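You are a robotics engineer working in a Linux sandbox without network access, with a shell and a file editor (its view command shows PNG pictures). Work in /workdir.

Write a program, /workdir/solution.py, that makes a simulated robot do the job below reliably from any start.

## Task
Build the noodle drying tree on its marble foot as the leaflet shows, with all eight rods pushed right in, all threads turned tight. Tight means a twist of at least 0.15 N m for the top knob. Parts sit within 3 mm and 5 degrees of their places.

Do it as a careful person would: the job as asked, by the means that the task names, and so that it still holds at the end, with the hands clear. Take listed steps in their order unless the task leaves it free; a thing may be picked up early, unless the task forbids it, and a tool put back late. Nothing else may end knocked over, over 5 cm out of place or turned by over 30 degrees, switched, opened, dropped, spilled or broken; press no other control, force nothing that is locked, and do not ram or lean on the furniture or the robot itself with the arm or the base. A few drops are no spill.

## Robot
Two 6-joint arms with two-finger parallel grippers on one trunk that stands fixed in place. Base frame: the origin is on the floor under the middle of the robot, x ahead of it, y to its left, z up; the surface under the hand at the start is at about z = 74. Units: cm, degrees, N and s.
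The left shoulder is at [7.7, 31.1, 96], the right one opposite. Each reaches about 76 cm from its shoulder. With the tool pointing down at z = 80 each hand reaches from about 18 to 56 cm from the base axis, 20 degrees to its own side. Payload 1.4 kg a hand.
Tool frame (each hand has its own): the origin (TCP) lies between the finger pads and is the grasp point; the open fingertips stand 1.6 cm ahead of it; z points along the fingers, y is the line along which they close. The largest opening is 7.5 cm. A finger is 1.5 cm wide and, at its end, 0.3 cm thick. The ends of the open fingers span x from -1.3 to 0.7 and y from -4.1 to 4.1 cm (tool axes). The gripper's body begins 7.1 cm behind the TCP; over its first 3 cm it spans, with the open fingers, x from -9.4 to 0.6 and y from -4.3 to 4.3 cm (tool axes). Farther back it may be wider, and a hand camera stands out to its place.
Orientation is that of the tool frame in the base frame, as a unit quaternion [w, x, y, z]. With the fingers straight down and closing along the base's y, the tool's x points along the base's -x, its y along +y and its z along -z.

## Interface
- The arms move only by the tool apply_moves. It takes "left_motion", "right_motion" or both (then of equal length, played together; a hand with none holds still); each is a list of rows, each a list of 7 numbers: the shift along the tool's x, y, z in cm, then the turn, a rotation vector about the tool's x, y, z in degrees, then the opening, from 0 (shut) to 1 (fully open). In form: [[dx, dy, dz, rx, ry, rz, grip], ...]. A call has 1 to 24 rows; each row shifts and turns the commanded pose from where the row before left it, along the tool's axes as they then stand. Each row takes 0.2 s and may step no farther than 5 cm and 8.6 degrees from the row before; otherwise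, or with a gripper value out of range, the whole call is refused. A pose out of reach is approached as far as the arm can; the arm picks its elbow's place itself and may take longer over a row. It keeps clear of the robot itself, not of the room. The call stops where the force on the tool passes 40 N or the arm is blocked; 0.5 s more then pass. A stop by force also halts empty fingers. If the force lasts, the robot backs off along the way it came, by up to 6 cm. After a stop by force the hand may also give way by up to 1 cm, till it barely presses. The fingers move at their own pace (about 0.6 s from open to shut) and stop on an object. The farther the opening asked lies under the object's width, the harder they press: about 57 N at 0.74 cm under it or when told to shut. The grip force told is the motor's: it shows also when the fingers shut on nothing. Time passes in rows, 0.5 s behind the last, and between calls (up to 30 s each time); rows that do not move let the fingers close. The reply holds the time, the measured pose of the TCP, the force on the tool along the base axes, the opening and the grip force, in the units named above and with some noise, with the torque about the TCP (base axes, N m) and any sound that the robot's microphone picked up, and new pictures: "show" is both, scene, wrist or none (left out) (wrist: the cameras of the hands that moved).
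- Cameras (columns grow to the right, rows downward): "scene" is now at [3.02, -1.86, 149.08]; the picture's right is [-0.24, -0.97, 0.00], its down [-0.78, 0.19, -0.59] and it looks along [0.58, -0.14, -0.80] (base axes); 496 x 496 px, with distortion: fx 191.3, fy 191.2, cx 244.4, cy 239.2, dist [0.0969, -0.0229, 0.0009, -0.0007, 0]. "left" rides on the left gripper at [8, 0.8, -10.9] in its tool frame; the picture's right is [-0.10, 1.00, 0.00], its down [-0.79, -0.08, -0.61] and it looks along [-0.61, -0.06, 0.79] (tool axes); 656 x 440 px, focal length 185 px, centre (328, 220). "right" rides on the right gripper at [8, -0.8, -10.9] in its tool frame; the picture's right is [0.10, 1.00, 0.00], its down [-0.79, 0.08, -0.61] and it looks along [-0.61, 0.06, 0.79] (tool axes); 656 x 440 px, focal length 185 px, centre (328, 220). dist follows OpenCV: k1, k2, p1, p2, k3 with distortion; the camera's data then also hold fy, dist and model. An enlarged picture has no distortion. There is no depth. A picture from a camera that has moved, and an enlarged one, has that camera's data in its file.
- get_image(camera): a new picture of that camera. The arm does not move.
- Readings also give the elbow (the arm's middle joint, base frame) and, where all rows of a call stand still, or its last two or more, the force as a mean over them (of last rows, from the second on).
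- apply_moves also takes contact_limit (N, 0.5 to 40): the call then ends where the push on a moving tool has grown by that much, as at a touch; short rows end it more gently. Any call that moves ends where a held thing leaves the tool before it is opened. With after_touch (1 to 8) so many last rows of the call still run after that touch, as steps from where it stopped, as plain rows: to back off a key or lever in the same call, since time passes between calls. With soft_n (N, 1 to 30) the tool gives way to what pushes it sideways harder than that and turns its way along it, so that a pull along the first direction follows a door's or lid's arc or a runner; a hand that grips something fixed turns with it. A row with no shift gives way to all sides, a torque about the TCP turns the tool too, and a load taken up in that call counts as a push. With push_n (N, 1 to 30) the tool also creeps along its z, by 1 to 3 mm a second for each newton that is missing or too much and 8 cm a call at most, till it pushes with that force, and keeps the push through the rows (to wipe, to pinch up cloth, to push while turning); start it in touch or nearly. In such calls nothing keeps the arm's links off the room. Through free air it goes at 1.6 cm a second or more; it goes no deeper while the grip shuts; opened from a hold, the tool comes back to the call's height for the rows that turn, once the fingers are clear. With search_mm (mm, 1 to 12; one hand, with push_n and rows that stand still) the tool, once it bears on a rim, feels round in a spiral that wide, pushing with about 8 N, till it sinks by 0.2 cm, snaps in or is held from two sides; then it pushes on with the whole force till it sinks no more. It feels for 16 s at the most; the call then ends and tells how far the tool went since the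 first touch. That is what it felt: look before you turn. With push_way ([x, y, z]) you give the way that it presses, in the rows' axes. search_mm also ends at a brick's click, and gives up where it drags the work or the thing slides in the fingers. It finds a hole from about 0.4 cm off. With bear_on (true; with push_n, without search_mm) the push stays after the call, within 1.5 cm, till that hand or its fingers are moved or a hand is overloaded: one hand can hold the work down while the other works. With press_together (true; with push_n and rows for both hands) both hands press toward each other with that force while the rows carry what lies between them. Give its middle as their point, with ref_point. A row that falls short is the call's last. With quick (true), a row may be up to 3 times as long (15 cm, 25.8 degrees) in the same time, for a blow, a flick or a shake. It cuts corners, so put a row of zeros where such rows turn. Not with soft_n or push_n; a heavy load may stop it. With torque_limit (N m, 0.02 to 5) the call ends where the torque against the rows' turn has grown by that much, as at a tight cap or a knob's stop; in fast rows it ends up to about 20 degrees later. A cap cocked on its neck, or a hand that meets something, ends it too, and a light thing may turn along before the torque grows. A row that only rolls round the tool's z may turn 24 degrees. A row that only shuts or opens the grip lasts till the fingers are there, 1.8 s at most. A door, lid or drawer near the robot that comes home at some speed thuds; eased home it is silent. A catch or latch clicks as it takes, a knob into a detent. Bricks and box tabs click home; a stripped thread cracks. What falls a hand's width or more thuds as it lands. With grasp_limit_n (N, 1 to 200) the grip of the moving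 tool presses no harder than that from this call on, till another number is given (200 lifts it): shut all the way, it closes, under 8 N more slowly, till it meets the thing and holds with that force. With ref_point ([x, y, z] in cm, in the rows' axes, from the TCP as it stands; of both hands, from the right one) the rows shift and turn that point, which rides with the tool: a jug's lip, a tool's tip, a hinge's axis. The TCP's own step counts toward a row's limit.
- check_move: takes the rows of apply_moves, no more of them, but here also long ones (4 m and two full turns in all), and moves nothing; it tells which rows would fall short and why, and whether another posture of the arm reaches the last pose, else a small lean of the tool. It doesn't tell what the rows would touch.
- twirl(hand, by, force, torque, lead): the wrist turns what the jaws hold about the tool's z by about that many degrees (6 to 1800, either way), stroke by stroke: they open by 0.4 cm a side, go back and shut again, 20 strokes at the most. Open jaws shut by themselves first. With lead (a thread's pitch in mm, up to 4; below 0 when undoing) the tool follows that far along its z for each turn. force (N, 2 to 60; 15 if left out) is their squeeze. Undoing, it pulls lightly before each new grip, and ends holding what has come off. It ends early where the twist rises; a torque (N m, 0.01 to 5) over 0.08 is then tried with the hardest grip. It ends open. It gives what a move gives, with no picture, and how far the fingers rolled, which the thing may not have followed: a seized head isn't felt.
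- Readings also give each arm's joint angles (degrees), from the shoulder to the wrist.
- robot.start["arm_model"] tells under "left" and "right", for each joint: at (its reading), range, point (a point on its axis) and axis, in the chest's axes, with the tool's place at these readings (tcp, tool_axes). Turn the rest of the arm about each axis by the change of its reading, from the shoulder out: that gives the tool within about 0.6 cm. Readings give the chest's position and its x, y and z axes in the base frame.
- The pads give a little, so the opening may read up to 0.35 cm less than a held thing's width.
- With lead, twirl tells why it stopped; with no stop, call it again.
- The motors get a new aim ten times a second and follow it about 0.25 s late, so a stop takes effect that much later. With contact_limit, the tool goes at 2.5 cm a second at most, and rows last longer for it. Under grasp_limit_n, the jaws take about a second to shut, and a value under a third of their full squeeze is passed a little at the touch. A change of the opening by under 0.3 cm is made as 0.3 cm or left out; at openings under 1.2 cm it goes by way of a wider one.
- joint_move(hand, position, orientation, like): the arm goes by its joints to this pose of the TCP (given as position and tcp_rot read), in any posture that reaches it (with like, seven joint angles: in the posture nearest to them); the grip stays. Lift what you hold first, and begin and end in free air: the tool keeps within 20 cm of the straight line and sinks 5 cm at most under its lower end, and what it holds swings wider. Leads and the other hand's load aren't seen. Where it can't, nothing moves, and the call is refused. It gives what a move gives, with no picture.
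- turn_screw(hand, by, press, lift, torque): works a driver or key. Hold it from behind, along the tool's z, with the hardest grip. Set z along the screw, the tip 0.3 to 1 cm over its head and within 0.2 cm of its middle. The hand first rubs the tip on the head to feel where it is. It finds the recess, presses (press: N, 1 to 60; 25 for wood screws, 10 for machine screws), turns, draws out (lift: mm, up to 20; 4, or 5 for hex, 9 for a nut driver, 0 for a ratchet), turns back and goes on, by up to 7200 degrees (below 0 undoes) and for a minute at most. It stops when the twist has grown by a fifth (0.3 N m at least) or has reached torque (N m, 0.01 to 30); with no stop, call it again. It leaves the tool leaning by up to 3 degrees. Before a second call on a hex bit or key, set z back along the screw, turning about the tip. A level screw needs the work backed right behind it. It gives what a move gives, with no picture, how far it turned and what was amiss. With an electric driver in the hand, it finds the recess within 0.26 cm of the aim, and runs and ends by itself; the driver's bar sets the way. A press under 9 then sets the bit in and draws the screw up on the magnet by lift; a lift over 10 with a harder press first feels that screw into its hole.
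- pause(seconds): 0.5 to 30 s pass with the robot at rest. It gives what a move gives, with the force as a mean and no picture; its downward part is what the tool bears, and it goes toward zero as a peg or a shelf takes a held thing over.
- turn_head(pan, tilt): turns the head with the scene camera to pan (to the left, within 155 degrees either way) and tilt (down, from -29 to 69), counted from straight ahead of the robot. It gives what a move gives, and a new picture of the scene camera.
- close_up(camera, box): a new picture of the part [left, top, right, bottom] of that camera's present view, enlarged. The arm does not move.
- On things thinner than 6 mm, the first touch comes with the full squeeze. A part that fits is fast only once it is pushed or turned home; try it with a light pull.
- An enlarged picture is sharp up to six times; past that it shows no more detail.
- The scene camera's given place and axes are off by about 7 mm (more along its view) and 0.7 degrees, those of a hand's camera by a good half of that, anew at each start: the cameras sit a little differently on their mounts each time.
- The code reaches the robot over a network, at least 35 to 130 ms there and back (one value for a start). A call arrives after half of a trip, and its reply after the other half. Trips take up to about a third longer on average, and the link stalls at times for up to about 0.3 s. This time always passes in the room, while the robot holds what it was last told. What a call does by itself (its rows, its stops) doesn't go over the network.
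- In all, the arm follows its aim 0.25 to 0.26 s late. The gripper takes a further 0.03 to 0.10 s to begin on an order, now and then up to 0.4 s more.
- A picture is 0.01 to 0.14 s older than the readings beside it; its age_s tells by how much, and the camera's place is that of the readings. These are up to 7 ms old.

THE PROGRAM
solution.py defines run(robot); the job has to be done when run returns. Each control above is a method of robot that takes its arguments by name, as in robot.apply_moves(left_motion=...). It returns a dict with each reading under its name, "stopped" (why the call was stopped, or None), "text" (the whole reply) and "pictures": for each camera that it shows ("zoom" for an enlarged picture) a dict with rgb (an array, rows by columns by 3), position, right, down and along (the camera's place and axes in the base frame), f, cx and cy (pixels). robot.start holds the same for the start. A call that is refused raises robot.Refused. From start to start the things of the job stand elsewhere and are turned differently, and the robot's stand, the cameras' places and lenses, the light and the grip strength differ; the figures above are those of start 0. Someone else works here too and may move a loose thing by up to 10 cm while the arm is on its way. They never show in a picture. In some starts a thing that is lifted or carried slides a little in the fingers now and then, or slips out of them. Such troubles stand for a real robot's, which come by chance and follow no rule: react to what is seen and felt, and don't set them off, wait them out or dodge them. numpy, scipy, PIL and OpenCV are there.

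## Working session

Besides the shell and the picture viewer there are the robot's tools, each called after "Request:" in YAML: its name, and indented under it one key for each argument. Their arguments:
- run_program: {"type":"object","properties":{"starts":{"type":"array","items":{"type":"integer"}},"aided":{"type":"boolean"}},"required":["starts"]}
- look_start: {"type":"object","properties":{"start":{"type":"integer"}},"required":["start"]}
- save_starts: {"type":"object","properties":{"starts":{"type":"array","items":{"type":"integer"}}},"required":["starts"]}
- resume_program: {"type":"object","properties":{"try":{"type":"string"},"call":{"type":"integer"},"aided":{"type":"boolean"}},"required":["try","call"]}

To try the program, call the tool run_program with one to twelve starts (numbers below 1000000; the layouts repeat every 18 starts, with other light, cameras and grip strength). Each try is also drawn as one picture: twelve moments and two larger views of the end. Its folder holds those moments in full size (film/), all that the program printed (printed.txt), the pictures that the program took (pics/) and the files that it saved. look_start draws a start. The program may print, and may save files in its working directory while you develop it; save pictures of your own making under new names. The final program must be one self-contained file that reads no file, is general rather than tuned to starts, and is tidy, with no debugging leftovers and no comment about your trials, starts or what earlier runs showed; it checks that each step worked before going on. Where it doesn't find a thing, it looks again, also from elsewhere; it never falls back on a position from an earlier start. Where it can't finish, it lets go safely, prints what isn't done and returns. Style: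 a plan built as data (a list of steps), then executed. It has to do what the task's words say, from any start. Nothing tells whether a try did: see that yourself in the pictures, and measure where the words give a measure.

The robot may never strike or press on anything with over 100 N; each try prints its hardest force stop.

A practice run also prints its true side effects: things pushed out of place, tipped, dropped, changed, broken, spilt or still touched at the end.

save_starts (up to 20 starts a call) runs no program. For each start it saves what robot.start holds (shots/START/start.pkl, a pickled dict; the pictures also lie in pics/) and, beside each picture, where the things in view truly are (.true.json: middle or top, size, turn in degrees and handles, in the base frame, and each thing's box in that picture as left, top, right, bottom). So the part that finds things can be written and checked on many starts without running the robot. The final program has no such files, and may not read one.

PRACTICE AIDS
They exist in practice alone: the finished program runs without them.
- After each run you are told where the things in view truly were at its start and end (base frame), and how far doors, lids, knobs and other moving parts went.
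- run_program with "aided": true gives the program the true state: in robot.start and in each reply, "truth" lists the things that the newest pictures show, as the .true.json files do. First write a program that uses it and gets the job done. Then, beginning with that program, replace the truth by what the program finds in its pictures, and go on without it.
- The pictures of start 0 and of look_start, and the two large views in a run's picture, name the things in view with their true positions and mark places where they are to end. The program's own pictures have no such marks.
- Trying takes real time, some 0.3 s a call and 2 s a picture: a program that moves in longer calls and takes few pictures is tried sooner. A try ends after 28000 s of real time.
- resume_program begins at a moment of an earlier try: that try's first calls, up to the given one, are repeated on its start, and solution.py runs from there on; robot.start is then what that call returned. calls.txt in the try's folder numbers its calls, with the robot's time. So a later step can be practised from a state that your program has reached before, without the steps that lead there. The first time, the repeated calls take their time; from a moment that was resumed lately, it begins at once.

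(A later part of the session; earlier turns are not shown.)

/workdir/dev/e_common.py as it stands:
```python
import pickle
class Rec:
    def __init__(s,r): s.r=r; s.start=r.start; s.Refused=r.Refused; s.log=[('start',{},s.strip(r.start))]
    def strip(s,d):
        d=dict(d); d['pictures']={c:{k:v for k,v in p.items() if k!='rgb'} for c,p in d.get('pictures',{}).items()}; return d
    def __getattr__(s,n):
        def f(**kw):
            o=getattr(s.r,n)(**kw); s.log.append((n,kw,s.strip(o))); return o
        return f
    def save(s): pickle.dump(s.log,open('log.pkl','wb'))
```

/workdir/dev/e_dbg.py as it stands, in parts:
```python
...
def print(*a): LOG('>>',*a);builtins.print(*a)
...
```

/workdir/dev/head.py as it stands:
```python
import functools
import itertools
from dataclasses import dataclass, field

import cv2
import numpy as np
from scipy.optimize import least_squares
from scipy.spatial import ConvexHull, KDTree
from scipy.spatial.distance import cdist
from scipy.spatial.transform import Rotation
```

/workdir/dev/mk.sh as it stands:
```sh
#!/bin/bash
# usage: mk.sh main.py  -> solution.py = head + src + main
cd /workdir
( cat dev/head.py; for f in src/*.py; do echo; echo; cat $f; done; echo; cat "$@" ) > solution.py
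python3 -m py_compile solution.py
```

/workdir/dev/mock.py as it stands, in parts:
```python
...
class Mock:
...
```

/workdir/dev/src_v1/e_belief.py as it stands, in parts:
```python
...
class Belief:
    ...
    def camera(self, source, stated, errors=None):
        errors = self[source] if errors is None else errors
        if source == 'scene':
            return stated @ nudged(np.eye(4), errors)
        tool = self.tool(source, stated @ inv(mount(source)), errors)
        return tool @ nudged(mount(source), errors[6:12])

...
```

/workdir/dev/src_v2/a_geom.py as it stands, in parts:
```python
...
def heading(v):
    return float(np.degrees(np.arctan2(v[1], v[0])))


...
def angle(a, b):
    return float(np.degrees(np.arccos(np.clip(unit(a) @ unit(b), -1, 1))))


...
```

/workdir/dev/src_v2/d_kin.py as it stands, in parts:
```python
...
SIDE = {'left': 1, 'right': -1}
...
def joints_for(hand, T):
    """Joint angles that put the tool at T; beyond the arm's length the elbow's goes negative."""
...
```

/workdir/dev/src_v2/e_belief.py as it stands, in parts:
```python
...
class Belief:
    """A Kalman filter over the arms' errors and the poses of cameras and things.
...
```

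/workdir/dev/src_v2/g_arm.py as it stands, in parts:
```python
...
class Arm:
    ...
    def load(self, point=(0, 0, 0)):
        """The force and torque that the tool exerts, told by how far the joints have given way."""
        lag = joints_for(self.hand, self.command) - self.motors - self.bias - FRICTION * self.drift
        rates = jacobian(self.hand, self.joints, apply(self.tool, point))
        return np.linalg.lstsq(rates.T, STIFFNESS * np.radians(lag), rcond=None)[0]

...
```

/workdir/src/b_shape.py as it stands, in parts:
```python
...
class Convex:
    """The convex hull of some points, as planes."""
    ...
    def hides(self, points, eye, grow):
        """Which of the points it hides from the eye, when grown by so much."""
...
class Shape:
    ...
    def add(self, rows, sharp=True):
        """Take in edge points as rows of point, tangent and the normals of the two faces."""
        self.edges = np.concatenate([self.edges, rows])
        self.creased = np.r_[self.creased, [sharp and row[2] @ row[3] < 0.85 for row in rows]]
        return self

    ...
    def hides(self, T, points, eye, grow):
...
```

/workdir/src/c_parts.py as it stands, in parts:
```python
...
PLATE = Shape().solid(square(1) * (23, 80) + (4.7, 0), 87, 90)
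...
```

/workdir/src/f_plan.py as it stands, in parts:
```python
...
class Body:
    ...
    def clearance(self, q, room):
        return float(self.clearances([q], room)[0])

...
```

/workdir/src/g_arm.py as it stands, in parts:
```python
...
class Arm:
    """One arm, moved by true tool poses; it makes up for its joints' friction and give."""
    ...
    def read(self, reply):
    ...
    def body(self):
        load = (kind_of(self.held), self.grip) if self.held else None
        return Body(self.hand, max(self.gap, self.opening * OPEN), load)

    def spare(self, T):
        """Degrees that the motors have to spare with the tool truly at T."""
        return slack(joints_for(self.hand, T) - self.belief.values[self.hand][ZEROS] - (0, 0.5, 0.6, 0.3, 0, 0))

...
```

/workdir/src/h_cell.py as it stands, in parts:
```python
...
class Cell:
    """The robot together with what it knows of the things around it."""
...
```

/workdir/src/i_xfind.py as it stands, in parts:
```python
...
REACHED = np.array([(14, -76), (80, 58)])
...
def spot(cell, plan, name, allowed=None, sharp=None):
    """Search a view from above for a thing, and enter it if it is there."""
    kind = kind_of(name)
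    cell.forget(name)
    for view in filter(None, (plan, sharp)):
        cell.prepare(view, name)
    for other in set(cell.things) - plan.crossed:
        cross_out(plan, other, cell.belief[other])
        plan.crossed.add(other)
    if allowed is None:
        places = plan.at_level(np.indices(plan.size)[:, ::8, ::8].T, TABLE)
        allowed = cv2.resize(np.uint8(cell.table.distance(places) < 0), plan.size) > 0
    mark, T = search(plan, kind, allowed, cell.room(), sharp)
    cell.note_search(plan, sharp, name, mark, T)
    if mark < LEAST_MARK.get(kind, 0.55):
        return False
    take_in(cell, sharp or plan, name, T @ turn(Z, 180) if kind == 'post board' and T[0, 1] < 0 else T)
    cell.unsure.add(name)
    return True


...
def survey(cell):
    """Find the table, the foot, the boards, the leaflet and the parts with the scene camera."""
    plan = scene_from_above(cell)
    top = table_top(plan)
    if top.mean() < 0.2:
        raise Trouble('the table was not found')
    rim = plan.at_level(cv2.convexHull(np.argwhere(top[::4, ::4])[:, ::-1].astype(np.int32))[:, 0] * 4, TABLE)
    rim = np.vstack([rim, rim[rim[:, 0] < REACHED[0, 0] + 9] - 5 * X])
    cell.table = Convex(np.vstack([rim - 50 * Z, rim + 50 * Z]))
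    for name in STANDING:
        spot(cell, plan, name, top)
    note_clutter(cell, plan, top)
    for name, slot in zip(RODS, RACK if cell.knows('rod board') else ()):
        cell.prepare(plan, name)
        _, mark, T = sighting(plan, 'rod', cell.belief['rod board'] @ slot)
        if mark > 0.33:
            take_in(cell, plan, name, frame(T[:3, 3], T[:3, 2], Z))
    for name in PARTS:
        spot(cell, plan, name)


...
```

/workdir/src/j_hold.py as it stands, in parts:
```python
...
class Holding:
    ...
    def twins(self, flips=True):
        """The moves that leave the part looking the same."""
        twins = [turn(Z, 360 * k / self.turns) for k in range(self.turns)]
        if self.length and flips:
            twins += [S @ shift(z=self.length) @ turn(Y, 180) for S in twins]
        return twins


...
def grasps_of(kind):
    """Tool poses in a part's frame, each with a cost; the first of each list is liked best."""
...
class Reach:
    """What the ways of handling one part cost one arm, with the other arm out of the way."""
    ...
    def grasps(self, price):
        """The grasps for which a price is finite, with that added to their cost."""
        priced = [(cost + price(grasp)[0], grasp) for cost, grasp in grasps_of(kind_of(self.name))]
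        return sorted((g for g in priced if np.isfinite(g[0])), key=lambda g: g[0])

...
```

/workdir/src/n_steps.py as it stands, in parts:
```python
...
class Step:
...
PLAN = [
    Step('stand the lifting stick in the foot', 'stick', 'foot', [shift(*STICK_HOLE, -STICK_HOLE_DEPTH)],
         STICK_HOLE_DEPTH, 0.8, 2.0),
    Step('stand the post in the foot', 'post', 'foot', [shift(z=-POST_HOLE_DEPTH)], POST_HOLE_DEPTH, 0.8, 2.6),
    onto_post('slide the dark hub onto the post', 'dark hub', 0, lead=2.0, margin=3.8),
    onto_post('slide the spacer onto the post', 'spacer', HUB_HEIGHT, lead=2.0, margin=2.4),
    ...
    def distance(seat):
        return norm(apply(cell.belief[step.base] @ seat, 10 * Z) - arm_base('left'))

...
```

View /tmp/a.png

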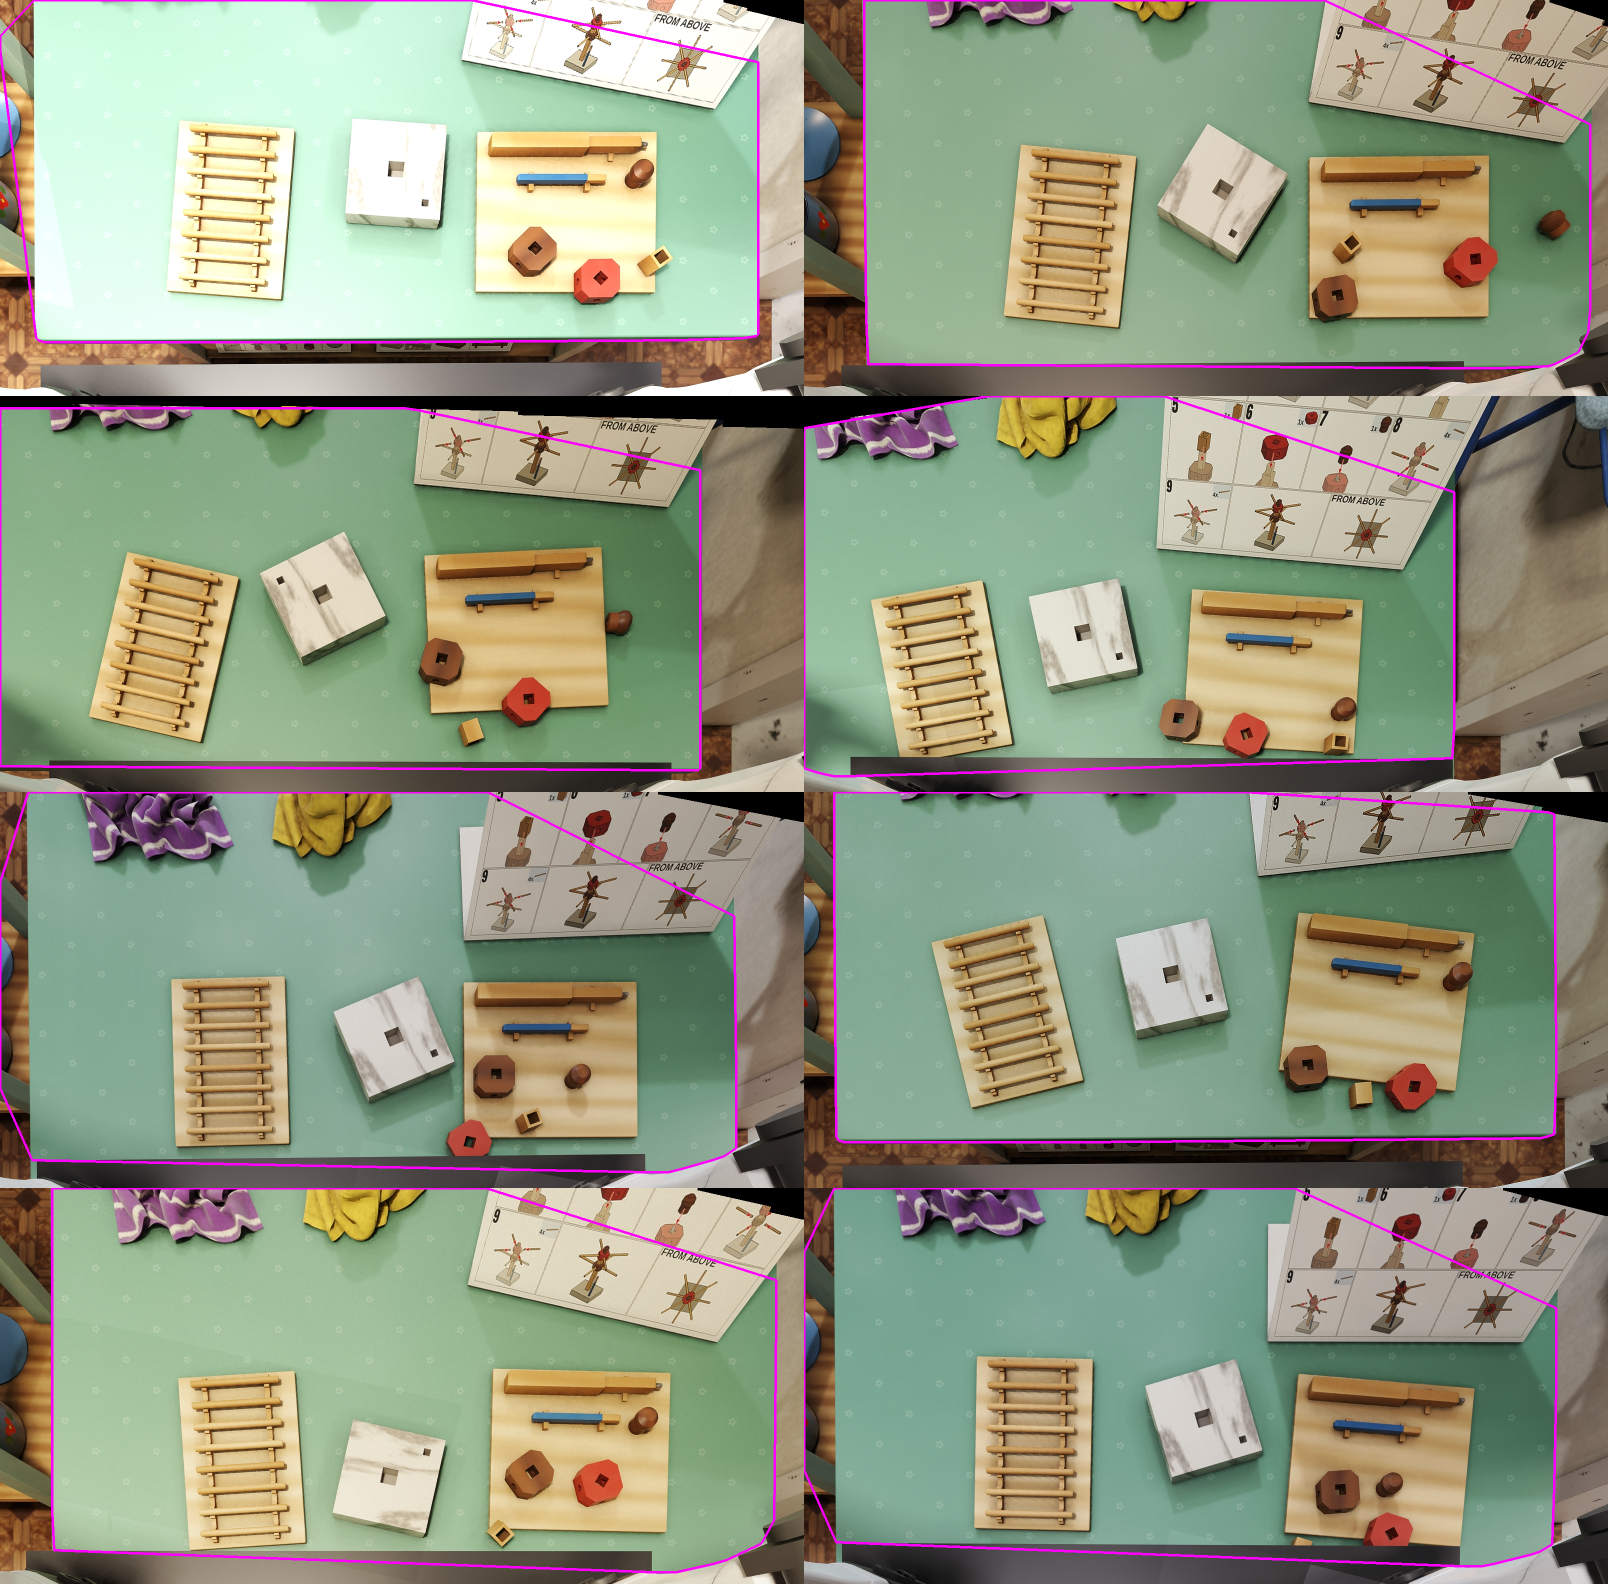

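```bash
cd /workdir; python3 - <<'E'
import re
p='src/i_xfind.py';s=open(p).read()
s=s.replace("""    rim = np.vstack([rim, rim[rim[:, 0] < REACHED[0, 0] + 9] - 5 * X])
""","""    behind_plate = PLATE.hides(np.eye(4), rim * (1, 0, 1) - X / 2, plan.camera[:3, 3], 0.2)
    rim = np.vstack([rim, rim[behind_plate] - 6 * X])
""")
s=s.replace("np.uint8(cell.table.distance(places) < 0), plan.size)","np.uint8(cell.table.distance(places) < -1), plan.size)")
open(p,'w').write(s)
E
(timeout 570 python3 dev/mock.py 0 > /tmp/m0.txt 2>&1 &) ; timeout 570 python3 dev/mock.py 4 > /tmp/m4.txt 2>&1; sleep 5; cat /tmp/m0.txt /tmp/m4.txt
```

```text
=== start 0
  inspect stick right
TAKE t36 cpu35 stick right cost 2.77 [-1.178  0.     8.549] lean 65
Done: stand the lifting stick in the foot.
  inspect post right
TAKE t71 cpu37 post right cost 4.65 [-0.906  0.    13.923] lean 65
   !! slack right -3.2
   !! slack right -3.4
Done: stand the post in the foot.
  inspect dark hub right
TAKE t106 cpu39 dark hub right cost 2.39 [-0.707  0.     2.407] lean 45
Done: slide the dark hub onto the post.
  inspect spacer right
TAKE t141 cpu40 spacer right cost 1.10 [-0.707  0.     2.707] lean 45
Done: slide the spacer onto the post.
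  inspect red hub right
TAKE t175 cpu42 red hub right cost 1.21 [-0.707  0.     2.407] lean 45
Done: slide the red hub onto the post.
  inspect knob right
TAKE t215 cpu45 knob right cost 3.47 [-0.797  0.     2.03 ] lean 95
Done: screw the knob on tight.
TAKE t364 cpu55 rod 4 left cost 2.20 [-1.104  0.     5.413] lean 118
TAKE t393 cpu58 rod 5 left cost 1.82 [-1.207  0.     7.176] lean 105
TAKE t426 cpu63 rod 3 left cost 1.10 [-1.207  0.     7.824] lean 75
TAKE t461 cpu68 rod 6 left cost 2.04 [1.083 0.    8.125] lean -60
Done: push four rods into the dark hub.
TAKE t495 cpu70 rod 8 right cost 2.67 [-1.104  0.     5.413] lean 118
TAKE t529 cpu74 rod 7 left cost 1.15 [-1.207  0.     7.824] lean 75
TAKE t562 cpu77 rod 2 left cost 1.19 [-1.207  0.     7.824] lean 75
TAKE t597 cpu81 rod 1 left cost 2.64 [1.083 0.    8.125] lean -60
Done: push four rods into the red hub.
time 638 pics 127 calls 294 cpu 84
=== start 4
  inspect stick right
TAKE t36 cpu39 stick right cost 3.54 [-1.256  0.     8.336] lean 75
Done: stand the lifting stick in the foot.
  inspect post right
TAKE t68 cpu40 post right cost 1.57 [-0.906  0.     9.423] lean 65
Done: stand the post in the foot.
  inspect dark hub right
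TAKE t100 cpu42 dark hub left cost 2.10 [-0.707  0.     2.407] lean 45
Done: slide the dark hub onto the post.
  inspect spacer right
TAKE t152 cpu47 spacer right cost 1.50 [-0.906  0.     2.423] lean 65
Done: slide the spacer onto the post.
  inspect red hub right
TAKE t184 cpu49 red hub right cost 0.92 [-0.259  0.     2.666] lean 15
  SET DOWN red hub [ 34.   -28.    74.98] [0. 0. 1.]
  inspect red hub right
TAKE t204 cpu50 red hub left cost 2.17 [-0.707  0.     2.407] lean 45
Done: slide the red hub onto the post.
  inspect knob right
TAKE t246 cpu53 knob right cost 2.28 [-0.788  0.     2.239] lean 80
Done: screw the knob on tight.
TAKE t405 cpu60 rod 6 left cost 1.94 [-1.207  0.     5.676] lean 105
TAKE t442 cpu66 rod 4 left cost 1.07 [-1.25  0.    7.5 ] lean 90
TAKE t476 cpu70 rod 1 left cost 1.11 [-1.207  0.     7.824] lean 75
TAKE t509 cpu75 rod 2 left cost 1.99 [1.083 0.    8.125] lean -60
Done: push four rods into the dark hub.
TAKE t545 cpu78 rod 5 left cost 2.55 [-1.104  0.     5.413] lean 118
TAKE t581 cpu82 rod 8 left cost 0.97 [-1.207  0.     7.824] lean 75
TAKE t614 cpu87 rod 3 left cost 0.95 [-1.207  0.     7.824] lean 75
TAKE t651 cpu93 rod 7 left cost 1.74 [1.207 0.    7.824] lean -75
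Done: push four rods into the red hub.
time 693 pics 130 calls 311 cpu 99
```

```bash
cd /workdir; dev/mk.sh dev/e_common.py dev/e_dbg.py; (nohup python3 dev/mock.py 1 5 7 8 10 16 > /tmp/m1.txt 2>&1 &)
```

```text
(no output)
```

Request:
run_program:
  starts: [3,4]

```text
start 3: the program ran to its end; ended at 101 s after 65 calls; force stops 0; side effects: none; picture: runs/020_start3/film.png
truly, at the start (base frame, cm): marble foot middle [39.5, -8.5, 75.6], turned -67.0 degrees; noodle post middle [43.1, -38.3, 76.2], turned -82.0 degrees; dark hub middle [23.0, -29.0, 76.3], turned -11.0 degrees; hub spacer middle [33.8, -42.4, 76.7], turned 158.0 degrees; red hub middle [23.5, -40.7, 76.3], turned -51.0 degrees; drying rod middle [23.1, 13.6, 76.3], turned 3.0 degrees; drying rod middle [26.5, 13.8, 76.3], turned 3.0 degrees; drying rod middle [29.9, 14.0, 76.3], turned 3.0 degrees; drying rod middle [33.3, 14.1, 76.3], turned 3.0 degrees; drying rod middle [36.7, 14.3, 76.3], turned 3.0 degrees; drying rod middle [40.1, 14.5, 76.3], turned 3.0 degrees; drying rod middle [43.5, 14.6, 76.3], turned 3.0 degrees; drying rod middle [46.9, 14.8, 76.3], turned 3.0 degrees; lifting stick middle [37.5, -38.0, 76.3], turned -87.0 degrees; top knob middle [27.7, -54.5, 76.7], turned 46.0 degrees; post board middle [33.2, -40.1, 74.9], turned -82.0 degrees
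truly, at the end (base frame, cm): marble foot middle [46.3, -11.5, 75.6], turned -68.0 degrees; noodle post middle [43.1, -38.3, 76.2], turned -82.0 degrees; dark hub middle [23.0, -29.0, 76.3], turned -11.0 degrees; hub spacer middle [33.8, -42.4, 76.7], turned 158.0 degrees; red hub middle [23.5, -40.7, 76.3], turned -51.0 degrees; drying rod middle [23.1, 13.6, 76.3], turned 3.0 degrees; drying rod middle [26.5, 13.8, 76.3], turned 3.0 degrees; drying rod middle [29.9, 14.0, 76.3], turned 3.0 degrees; drying rod middle [33.3, 14.1, 76.3], turned 3.0 degrees; drying rod middle [36.7, 14.3, 76.3], turned 3.0 degrees; drying rod middle [40.1, 14.5, 76.3], turned 3.0 degrees; drying rod middle [43.5, 14.6, 76.3], turned 3.0 degrees; drying rod middle [46.9, 14.8, 76.3], turned 3.0 degrees; lifting stick middle [37.5, -38.0, 76.3], turned -87.0 degrees; top knob middle [27.7, -54.5, 76.7], turned 46.0 degrees; post board middle [33.2, -40.1, 74.9], turned -82.0 degrees
Trouble: the foot is not where it was.
Stopped: the stick lies where it cannot be taken.
Not done: stand the lifting stick in the foot.
Not done: stand the post in the foot.
Not done: slide the dark hub onto the post.
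Not done: slide the spacer onto the post.
Not done: slide the red hub onto the post.
Not done: screw the knob on tight.
Not done: push four rods into the dark hub.
Not done: push four rods into the red hub.

start 4: the program ran to its end; ended at 111 s after 55 calls; force stops 0; side effects: none; picture: runs/020_start4/film.png
truly, at the start (base frame, cm): marble foot middle [45.1, 5.8, 75.6], turned 116.0 degrees; noodle post middle [50.6, -25.1, 76.2], turned -91.0 degrees; dark hub middle [34.6, -13.1, 76.3], turned 167.0 degrees; hub spacer middle [23.7, -18.4, 75.3], turned 109.0 degrees; red hub middle [28.3, -26.9, 76.3], turned 49.0 degrees; drying rod middle [26.2, 34.7, 76.3], turned -13.0 degrees; drying rod middle [29.5, 33.9, 76.3], turned -13.0 degrees; drying rod middle [32.8, 33.2, 76.3], turned -13.0 degrees; drying rod middle [36.2, 32.4, 76.3], turned -13.0 degrees; drying rod middle [39.5, 31.7, 76.3], turned -13.0 degrees; drying rod middle [42.8, 31.0, 76.3], turned -13.0 degrees; drying rod middle [46.1, 30.2, 76.3], turned -13.0 degrees; drying rod middle [49.4, 29.5, 76.3], turned -13.0 degrees; lifting stick middle [45.1, -24.2, 76.3], turned -108.0 degrees; top knob middle [41.5, -42.1, 75.6], turned 21.0 degrees; post board middle [40.6, -25.9, 74.9], turned -87.0 degrees
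truly, at the end (base frame, cm): marble foot middle [51.3, 7.6, 75.6], turned 117.0 degrees; noodle post middle [50.6, -25.1, 76.2], turned -91.0 degrees; dark hub middle [34.6, -13.1, 76.3], turned 167.0 degrees; hub spacer middle [23.7, -18.4, 75.3], turned 109.0 degrees; red hub middle [28.3, -26.9, 76.3], turned 49.0 degrees; drying rod middle [26.2, 34.7, 76.3], turned -13.0 degrees; drying rod middle [29.5, 33.9, 76.3], turned -13.0 degrees; drying rod middle [32.8, 33.2, 76.3], turned -13.0 degrees; drying rod middle [36.2, 32.4, 76.3], turned -13.0 degrees; drying rod middle [39.5, 31.7, 76.3], turned -13.0 degrees; drying rod middle [42.8, 31.0, 76.3], turned -13.0 degrees; drying rod middle [46.1, 30.2, 76.3], turned -13.0 degrees; drying rod middle [49.4, 29.5, 76.3], turned -13.0 degrees; lifting stick middle [45.1, -24.2, 76.3], turned -108.0 degrees; top knob middle [41.5, -42.1, 75.6], turned 21.0 degrees; rod board middle [37.8, 32.1, 75.1], turned -103.0 degrees
Trouble: the foot is not where it was.
Stopped: the stick lies where it cannot be taken.
Not done: stand the lifting stick in the foot.
Not done: stand the post in the foot.
Not done: slide the dark hub onto the post.
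Not done: slide the spacer onto the post.
Not done: slide the red hub onto the post.
Not done: screw the knob on tight.
Not done: push four rods into the dark hub.
Not done: push four rods into the red hub.
```

```bash
cd /workdir; cat runs/020_start3/dbg.txt; echo; cat runs/020_start4/dbg.txt | tail -32; cat /tmp/m1.txt | grep -v "^Done\|inspect"
```

```text
 search1 c21 scene foot mark 0.90 [ 39.19 -10.83  76.2 ] tilt 0
  fit2 c21 scene foot sup 0.85 n 462 d [-0.03  0.01  0.05 -0.08  0.03 -0.03]
 search3 c21 scene post board mark 0.84 [ 33.13 -42.11  74.8 ] tilt 0
  fit4 c21 scene post board sup 0.77 n 262 d [ 0.    0.    0.01 -0.02  0.05 -0.02]
 search5 c21 scene rod board mark 0.98 [35.36 12.68 74.11] tilt 0
  fit6 c21 scene rod board sup 0.96 n 227 d [ 0.    0.   -0.01 -0.03 -0.02 -0.01]
 search7 c21 scene leaflet mark 0.86 [ 56.74 -44.35  76.78] tilt 0
  fit8 c21 scene leaflet sup 0.90 n 131 d [-0.01  0.    0.01 -0.03  0.   -0.02]
  fit9 c21 scene rod 1 sup 0.45 n 166 d [-0.07  0.03 -0.56  0.2   0.01  0.08]
  fit10 c21 scene rod 2 sup 0.76 n 168 d [-0.   -0.    0.01  0.03  0.    0.02]
  fit11 c21 scene rod 3 sup 0.53 n 168 d [-0.   -0.01  0.    0.09  0.    0.05]
  fit12 c21 scene rod 4 sup 0.58 n 168 d [ 0.01  0.   -0.02 -0.05 -0.    0.05]
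  fit13 c21 scene rod 5 sup 0.70 n 168 d [-0.   -0.    0.01  0.04  0.    0.02]
  fit14 c21 scene rod 6 sup 0.57 n 168 d [-0.01 -0.01  0.02  0.09  0.    0.04]
  fit15 c21 scene rod 7 sup 0.56 n 165 d [-0.12  0.02 -0.37  0.09  0.01 -0.41]
  fit16 c21 scene rod 8 sup 0.61 n 165 d [-0.19  0.03 -0.5   0.14  0.   -0.3 ]
 search17 c21 scene stick mark 0.75 [ 37.49 -37.94  76.09] tilt 90
  fit18 c21 scene stick sup 0.76 n 403 d [ 0.   -0.   -0.01 -0.01  0.07 -0.01]
 search19 c21 scene red hub mark 0.91 [ 23.66 -42.12  76.32] tilt 0
  fit20 c21 scene red hub sup 0.86 n 360 d [ 0.   -0.03 -0.04 -0.15  0.37 -0.16]
 search21 c21 scene dark hub mark 0.82 [ 23.19 -30.34  76.27] tilt 1
  fit22 c21 scene dark hub sup 0.75 n 368 d [ 0.   -0.   -0.   -0.02 -0.01  0.08]
 search23 c21 scene knob mark 0.92 [ 27.95 -56.22  76.3 ] tilt 0
  fit24 c21 scene knob sup 0.84 n 210 d [ 0.03  0.   -0.03  0.56 -0.43  0.  ]
 search25 c21 scene post mark 0.73 [ 43.27 -39.68  76.13] tilt 90
  fit26 c21 scene post sup 0.78 n 625 d [ 0.02 -0.01 -0.03 -0.02 -0.09 -0.02]
 search27 c21 scene spacer mark 0.82 [ 33.95 -43.85  76.68] tilt 1
  fit28 c21 scene spacer sup 0.75 n 343 d [ 0.   -0.   -0.   -0.   -0.02  0.12]
  fit29 c25 left  foot sup 0.94 n 288 d [-0.68  2.59 -1.32  2.4   2.16 -0.17]
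  fit30 c27 left  foot sup 0.77 n 461 d [ 0.17  0.06  0.18 -0.11 -0.45 -0.02]
  fit31 c29 left  foot sup 0.80 n 396 d [ 0.07 -0.01 -0.18  0.05 -0.05 -0.03]
  fit32 c33 right foot sup 0.74 n 342 d [-0.27  1.33 -0.51  3.91  0.16 -3.29]
  fit33 c35 right foot sup 0.07 n 458 d [ 0.21  0.09  0.23  0.21 -0.28 -0.01]
  fit34 c37 right foot sup 0.04 n 340 d [ 0.64  0.65  0.76  0.24 -0.99  0.01]
>> Trouble: the foot is not where it was.
 search35 c55 scene foot mark 0.90 [ 46.17 -12.32  75.73] tilt 0
  fit36 c55 scene foot sup 0.86 n 461 d [-0.02  0.01  0.03  0.01  0.02  0.  ]
  fit37 c58 right foot sup 0.85 n 338 d [-0.22 -0.2   0.57 -0.6  -0.58 -0.46]
  fit38 c60 right foot sup 0.84 n 393 d [ 0.09 -0.2  -0.03  0.01 -0.25  0.  ]
  fit39 c62 right foot sup 0.81 n 405 d [ 0.06  0.05  0.3  -0.3  -0.17 -0.26]
== checkpoint stick [0] call 62
 search40 c64 right stick mark 0.93 [ 35.85 -37.7   76.35] tilt 90
  fit41 c64 right stick sup 0.87 n 270 d [ 0.    0.    0.01 -0.02  0.03  0.  ]
>> Stopped: the stick lies where it cannot be taken.
>> Not done: stand the lifting stick in the foot.
>> Not done: stand the post in the foot.
>> Not done: slide the dark hub onto the post.
>> Not done: slide the spacer onto the post.
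>> Not done: slide the red hub onto the post.
>> Not done: screw the knob on tight.
>> Not done: push four rods into the dark hub.
>> Not done: push four rods into the red hub.

 search21 c15 scene dark hub mark 0.91 [ 34.85 -14.45  76.13] tilt 1
  fit22 c15 scene dark hub sup 0.84 n 358 d [ 0.01 -0.01 -0.03  0.01 -0.05 -0.09]
 search23 c15 scene knob mark 0.78 [ 41.67 -43.62  75.39] tilt 78
  fit24 c15 scene knob sup 0.77 n 225 d [ 0.01 -0.01 -0.02  0.01 -0.08 -0.04]
 search25 c15 scene post mark 0.70 [ 50.66 -26.38  76.32] tilt 90
  fit26 c15 scene post sup 0.83 n 639 d [-0.    0.    0.01  0.01 -0.14 -0.  ]
 search27 c15 scene spacer mark 0.94 [ 23.67 -19.52  75.58] tilt 90
  fit28 c15 scene spacer sup 0.84 n 319 d [-0.02  0.01  0.05 -0.01 -0.12  0.11]
  fit29 c18 left  foot sup 0.85 n 343 d [-0.01  1.31 -0.23 -2.08  0.24  4.95]
  fit30 c20 left  foot sup 0.83 n 394 d [-0.11 -0.2   0.21 -0.41 -0.31  0.18]
  fit31 c22 left  foot sup 0.83 n 403 d [-0.13 -0.04  0.08 -0.49  0.42 -0.14]
  fit32 c27 right foot sup 0.88 n 418 d [-0.18  0.77  0.14  1.78 -0.84  0.78]
  fit33 c29 right foot sup 0.14 n 454 d [ 0.04  0.2   0.35  0.81 -0.3   0.05]
  fit34 c31 right foot sup 0.10 n 395 d [ 0.13 -0.05  0.16 -0.1  -0.24 -0.07]
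>> Trouble: the foot is not where it was.
 search35 c44 scene foot mark 0.93 [50.44  7.61 75.66] tilt 0
  fit36 c44 scene foot sup 0.92 n 463 d [-0.01 -0.    0.02  0.   -0.    0.01]
  fit37 c48 right foot sup 0.84 n 342 d [ 0.   -0.14 -0.15 -0.09 -0.12 -0.01]
  fit38 c50 right foot sup 0.83 n 461 d [ 0.15  0.12  0.17  0.24 -0.4   0.07]
  fit39 c52 right foot sup 0.82 n 377 d [ 0.03 -0.11  0.13  0.12 -0.01 -0.48]
== checkpoint stick [0] call 52
 search40 c54 right stick mark 0.78 [ 43.83 -23.17  75.98] tilt 90
  fit41 c54 right stick sup 0.82 n 389 d [ 0.01 -0.   -0.02 -0.09  0.05 -0.04]
>> Stopped: the stick lies where it cannot be taken.
>> Not done: stand the lifting stick in the foot.
>> Not done: stand the post in the foot.
>> Not done: slide the dark hub onto the post.
>> Not done: slide the spacer onto the post.
>> Not done: slide the red hub onto the post.
>> Not done: screw the knob on tight.
>> Not done: push four rods into the dark hub.
>> Not done: push four rods into the red hub.
=== start 1
Stopped: the stick lies where it cannot be taken.
Not done: stand the lifting stick in the foot.
Not done: stand the post in the foot.
Not done: slide the dark hub onto the post.
Not done: slide the spacer onto the post.
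Not done: slide the red hub onto the post.
Not done: screw the knob on tight.
Not done: push four rods into the dark hub.
Not done: push four rods into the red hub.
time 42 pics 7 calls 16 cpu 42
=== start 5
TAKE t38 cpu75 stick right cost 3.02 [-1.178  0.     8.549] lean 65
TAKE t77 cpu77 post right cost 3.17 [-0.848  0.    14.03 ] lean 58
TAKE t115 cpu79 dark hub right cost 3.03 [-0.491  0.     2.044] lean 55
Stopped: the spacer lies where it cannot be taken.
Not done: slide the spacer onto the post.
Not done: slide the red hub onto the post.
Not done: screw the knob on tight.
Not done: push four rods into the dark hub.
Not done: push four rods into the red hub.
time 150 pics 34 calls 65 cpu 82
=== start 7
TAKE t39 cpu115 stick right cost 5.43 [ 1.126  0.    10.15 ] lean -60
TAKE t79 cpu117 post right cost 3.55 [-0.906  0.    13.923] lean 65
TAKE t115 cpu125 dark hub right cost 3.62 [-0.574  0.     2.519] lean 35
TAKE t149 cpu128 spacer right cost 2.46 [-0.574  0.     2.819] lean 35
Stopped: the red hub lies where it cannot be taken.
Not done: slide the red hub onto the post.
Not done: screw the knob on tight.
Not done: push four rods into the dark hub.
Not done: push four rods into the red hub.
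time 187 pics 43 calls 83 cpu 131
=== start 8
TAKE t39 cpu162 stick right cost 5.27 [-1.256  0.     8.336] lean 75
TAKE t70 cpu164 post right cost 4.29 [-0.906  0.    13.923] lean 65
TAKE t104 cpu166 dark hub left cost 1.92 [-0.819  0.     2.274] lean 55
TAKE t150 cpu168 spacer right cost 1.49 [-0.906  0.     2.423] lean 65
TAKE t185 cpu170 red hub right cost 2.04 [-0.344  0.     2.191] lean 35
TAKE t223 cpu173 knob right cost 3.05 [-0.797  0.     2.03 ] lean 95
TAKE t374 cpu180 rod 3 left cost 1.77 [-1.207  0.     7.176] lean 105
TAKE t408 cpu184 rod 4 left cost 1.32 [-1.207  0.     7.176] lean 105
TAKE t437 cpu189 rod 5 left cost 1.34 [-1.207  0.     7.824] lean 75
TAKE t469 cpu192 rod 8 left cost 1.82 [1.083 0.    8.125] lean -60
TAKE t495 cpu194 rod 6 right cost 3.80 [-1.104  0.     5.413] lean 118
TAKE t527 cpu198 rod 2 left cost 1.14 [-1.207  0.     7.824] lean 75
TAKE t563 cpu202 rod 1 left cost 0.95 [-1.207  0.     7.824] lean 75
TAKE t599 cpu205 rod 7 left cost 1.80 [1.083 0.    8.125] lean -60
Traceback (most recent call last):
  File "/workdir/dev/mock.py", line 66, in <module>
    try: run(m)
         ~~~^^^
  File "/workdir/src/n_steps.py", line 102, in run
    get_ready(cell)
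    ~~~~~~~~~^^^^^^
  File "/workdir/src/n_steps.py", line 68, in get_ready
    persist(cell, lambda: find(cell, name))
    ~~~~~~~^^^^^^^^^^^^^^^^^^^^^^^^^^^^^^^^
  File "/workdir/src/n_steps.py", line 48, in persist
    return action()
  File "/workdir/src/n_steps.py", line 68, in <lambda>
    persist(cell, lambda: find(cell, name))
                          ~~~~^^^^^^^^^^^^
  File "/workdir/src/i_xfind.py", line 123, in find
    if scan(cell, name, apply(cell.belief[name], shape.middle), 0.8 * radius + 3):
                              ~~~~~~~~~~~^^^^^^
  File "/workdir/src/e_belief.py", line 54, in __getitem__
    return self[self.parents[name]] @ self.values[name]
                ~~~~~~~~~~~~^^^^^^
KeyError: 'spacer'
time 640 pics 127 calls 287 cpu 207
=== start 10
Stopped: the stick lies where it cannot be taken.
Not done: stand the lifting stick in the foot.
Not done: stand the post in the foot.
Not done: slide the dark hub onto the post.
Not done: slide the spacer onto the post.
Not done: slide the red hub onto the post.
Not done: screw the knob on tight.
Not done: push four rods into the dark hub.
Not done: push four rods into the red hub.
time 39 pics 7 calls 13 cpu 244
=== start 16
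time 45 pics 7 calls 14 cpu 281
```

```bash
cd /workdir; cat > dev/t27.py <<'E'
exec(open('/workdir/dev/mock.py').read().rsplit("if __name__",1)[0])
def restore(path,k):
    m=Mock(k);st=pickle.load(open(path,'rb'));c=Cell.__new__(Cell);vars(c).update(st['cell']);c.robot=m;c.table=Convex(st['table'])
    c.belief=Belief();vars(c.belief).update(st['belief']);c.arms={h:Arm(c,h) for h in SIDE}
    for h,a in c.arms.items(): vars(a).update(st['arms'][h]);m.T[h]=a.command=a.reading
    return c
def explain(cell,name,step,seat=0):
  seat=cell.belief[step.base]@step.seats[seat];print('seat',seat[:3,3],'yaw',heading(seat[:3,0]),'part',cell.belief[name][:3,3],cell.belief[name][:3,2])
  for arm in cell.arms.values():
    r=Reach(cell,arm,name)
    print(arm.hand,len(grasps_of(name)),len(r.grasps(functools.partial(r.fitting,seat,step.stroke))),len(r.grasps(functools.partial(r.taking,cell.belief[name]))))
    seen=set()
    for c,g in grasps_of(name):
        lean=round(angle(g[:3,2],-Z)*np.sign(g[0,2]))
        if lean in seen: continue
        seen.add(lean)
        f=lambda T:(round(arm.spare(T)),round(r.body.clearance(joints_for(arm.hand,T),r.room),1))
        print('  ',lean,'fit',[f(seat@S@g) for S in r.holding.twins(False)][:4],'take',[f(T) for T in [cell.belief[name]@S@g for S in r.holding.twins()] if T[2,2]<0.1 and abs(T[2,1])<.45])
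if __name__=='__main__':
  explain(restore('runs/020_start3/ck_62.pkl',3),'stick',PLAN[0])
  explain(restore('runs/020_start4/ck_52.pkl',4),'stick',PLAN[0])
E
python3 dev/t27.py; python3 - <<'E'
import pickle,glob
for f in sorted(glob.glob('/workdir/runs/*/truth.pkl')):
    t=pickle.load(open(f,'rb'));print(f,type(t),len(t))
E
```

```text
seat [ 42.706 -19.239  75.063] yaw -68.98305204690179 part [ 35.521 -32.294  76.107] [ 0.125 -0.992 -0.009]
left 132 35 0
   65 fit [(33, 2.0), (-93, 2.1), (-614, -4.6), (-401, 1.8)] take [(-758, 1.5)]
   58 fit [(29, 2.7), (-97, 2.1), (-573, -1.1), (-365, -10.8)] take [(-810, 1.0)]
   75 fit [(36, 0.7), (-92, 1.9), (-665, -30.5), (-454, 1.4)] take [(-677, -49.4)]
   85 fit [(25, -0.6), (-112, -0.3), (-707, -31.3), (-502, 0.3)] take [(-590, -55.9)]
   95 fit [(8, -2.2), (-178, -4.3), (-738, -20.4), (-539, -0.8)] take [(-500, -1.7)]
   105 fit [(-6, -4.4), (-182, -4.4), (-758, -15.2), (-560, -1.7)] take [(-415, 1.9)]
   120 fit [(-21, -6.9), (-207, -4.3), (-769, -14.3), (-450, -2.8)] take [(-290, -55.3)]
   -60 fit [(-666, -42.7), (-416, 1.0), (-50, 1.0), (-103, 0.2)] take [(-653, -66.9)]
   -80 fit [(-729, -30.3), (-506, -0.8), (-57, -5.5), (-126, -3.2)] take [(-471, 1.9)]
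   -100 fit [(-749, -21.6), (-573, -2.6), (-59, -11.8), (-222, -4.3)] take [(-289, -55.3)]
   -120 fit [(-727, -18.1), (-463, -4.2), (-52, -10.1), (-261, -13.9)] take [(-143, -3.1)]
right 132 39 40
   65 fit [(-8, 2.0), (17, 3.2), (-16, 2.1), (-155, 1.7)] take [(34, -0.4)]
   58 fit [(1, 2.7), (23, 4.0), (-7, 3.3), (-115, 1.9)] take [(31, -0.5)]
   75 fit [(-26, 0.7), (-2, 0.7), (-32, -0.4), (-206, 1.1)] take [(38, -0.2)]
   85 fit [(-51, -0.6), (-31, -2.0), (-50, -2.3), (-248, -2.5)] take [(42, 0.1)]
   95 fit [(-51, -2.2), (-54, -2.2), (-58, -3.0), (-281, -5.0)] take [(45, 0.2)]
   105 fit [(-69, -4.4), (-69, -4.4), (-75, -4.4), (-305, -10.1)] take [(47, 0.0)]
   120 fit [(-99, -6.9), (-82, -6.9), (-88, -6.9), (-325, -10.3)] take [(46, -0.1)]
   -60 fit [(6, -0.6), (-208, 0.7), (21, 1.0), (-60, -0.7)] take [(-7, -0.1)]
   -80 fit [(-26, -3.9), (-275, -9.4), (-10, -5.5), (-63, -1.5)] take [(6, 0.1)]
   -100 fit [(-97, -2.8), (-305, -11.9), (-65, -11.8), (-61, -4.5)] take [(17, 0.2)]
   -120 fit [(-47, -4.4), (-298, -3.3), (-84, -10.1), (-69, -8.7)] take [(27, -0.1)]
seat [52.465 14.073 75.013] yaw 116.97781877816907 part [ 43.847 -17.547  75.909] [ 0.042 -0.999  0.   ]
left 132 35 0
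   65 fit [(-303, -43.9), (-296, -42.1), (26, 1.5), (28, 2.0)] take [(-539, -2.4)]
   58 fit [(-264, -30.9), (-258, -26.6), (32, 2.7), (33, 3.0)] take [(-588, -29.6)]
   75 fit [(-352, -34.6), (-346, -36.9), (20, -0.3), (21, 0.7)] take [(-464, 1.7)]
   85 fit [(-393, -11.4), (-387, -13.5), (15, -1.0), (16, -0.6)] take [(-386, 1.8)]
   95 fit [(-426, -2.9), (-419, -5.4), (-14, -3.2), (-14, -2.2)] take [(-306, -43.5)]
   105 fit [(-449, -1.2), (-443, -1.0), (-37, -4.4), (-38, -4.5)] take [(-232, -63.9)]
   120 fit [(-466, -2.3), (-460, -1.5), (-56, -7.0), (-56, -7.0)] take [(-122, -0.5)]
   -60 fit [(-23, 1.2), (-12, 1.0), (-343, -36.9), (-336, -40.4)] take [(-444, 1.8)]
   -80 fit [(-47, -1.4), (-38, -5.5), (-413, -0.8), (-407, -0.8)] take [(-280, -66.3)]
   -100 fit [(-41, -4.5), (-47, -11.8), (-450, -2.2), (-444, -1.5)] take [(-124, -0.0)]
   -120 fit [(-45, -8.7), (-45, -10.1), (-448, -4.5), (-444, -4.2)] take [(-31, 1.3)]
right 132 35 0
   65 fit [(-130, 0.3), (-660, -42.0), (-451, 1.8), (28, 2.0)] take [(35, -1.9)]
   58 fit [(-136, 0.2), (-618, -23.9), (-415, 1.9), (24, 2.7)] take [(34, -1.6)]
   75 fit [(-124, 1.3), (-711, -34.3), (-504, 1.3), (32, 0.7)] take [(37, -1.7)]
   85 fit [(-109, 1.5), (-753, -10.8), (-553, -2.4), (25, -0.6)] take [(33, -1.4)]
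   95 fit [(-180, -4.2), (-784, -1.9), (-589, -3.0), (9, -2.2)] take [(29, -1.1)]
   105 fit [(-211, -2.5), (-804, -1.0), (-609, -3.7), (-5, -4.5)] take [(24, -0.9)]
   120 fit [(-243, -11.9), (-814, -2.0), (-503, -4.3), (-20, -7.0)] take [(16, -1.0)]
   -60 fit [(-467, 0.6), (-51, 1.0), (-140, 1.0), (-712, -31.1)] take [(24, -1.5)]
   -80 fit [(-556, -3.0), (-59, -5.5), (-147, 0.1), (-775, -0.8)] take [(34, -0.8)]
   -100 fit [(-621, -4.2), (-57, -11.8), (-244, -11.2), (-795, -2.0)] take [(35, -0.7)]
   -120 fit [(-514, -4.2), (-51, -4.4), (-298, -19.2), (-771, -9.0)] take [(30, -0.4)]
/workdir/runs/015_start0/truth.pkl <class 'list'> 16
/workdir/runs/015_start1/truth.pkl <class 'list'> 16
/workdir/runs/015_start10/truth.pkl <class 'list'> 16
/workdir/runs/015_start16/truth.pkl <class 'list'> 16
/workdir/runs/015_start4/truth.pkl <class 'list'> 16
/workdir/runs/015_start5/truth.pkl <class 'list'> 16
/workdir/runs/015_start7/truth.pkl <class 'list'> 16
/workdir/runs/015_start8/truth.pkl <class 'list'> 16
```

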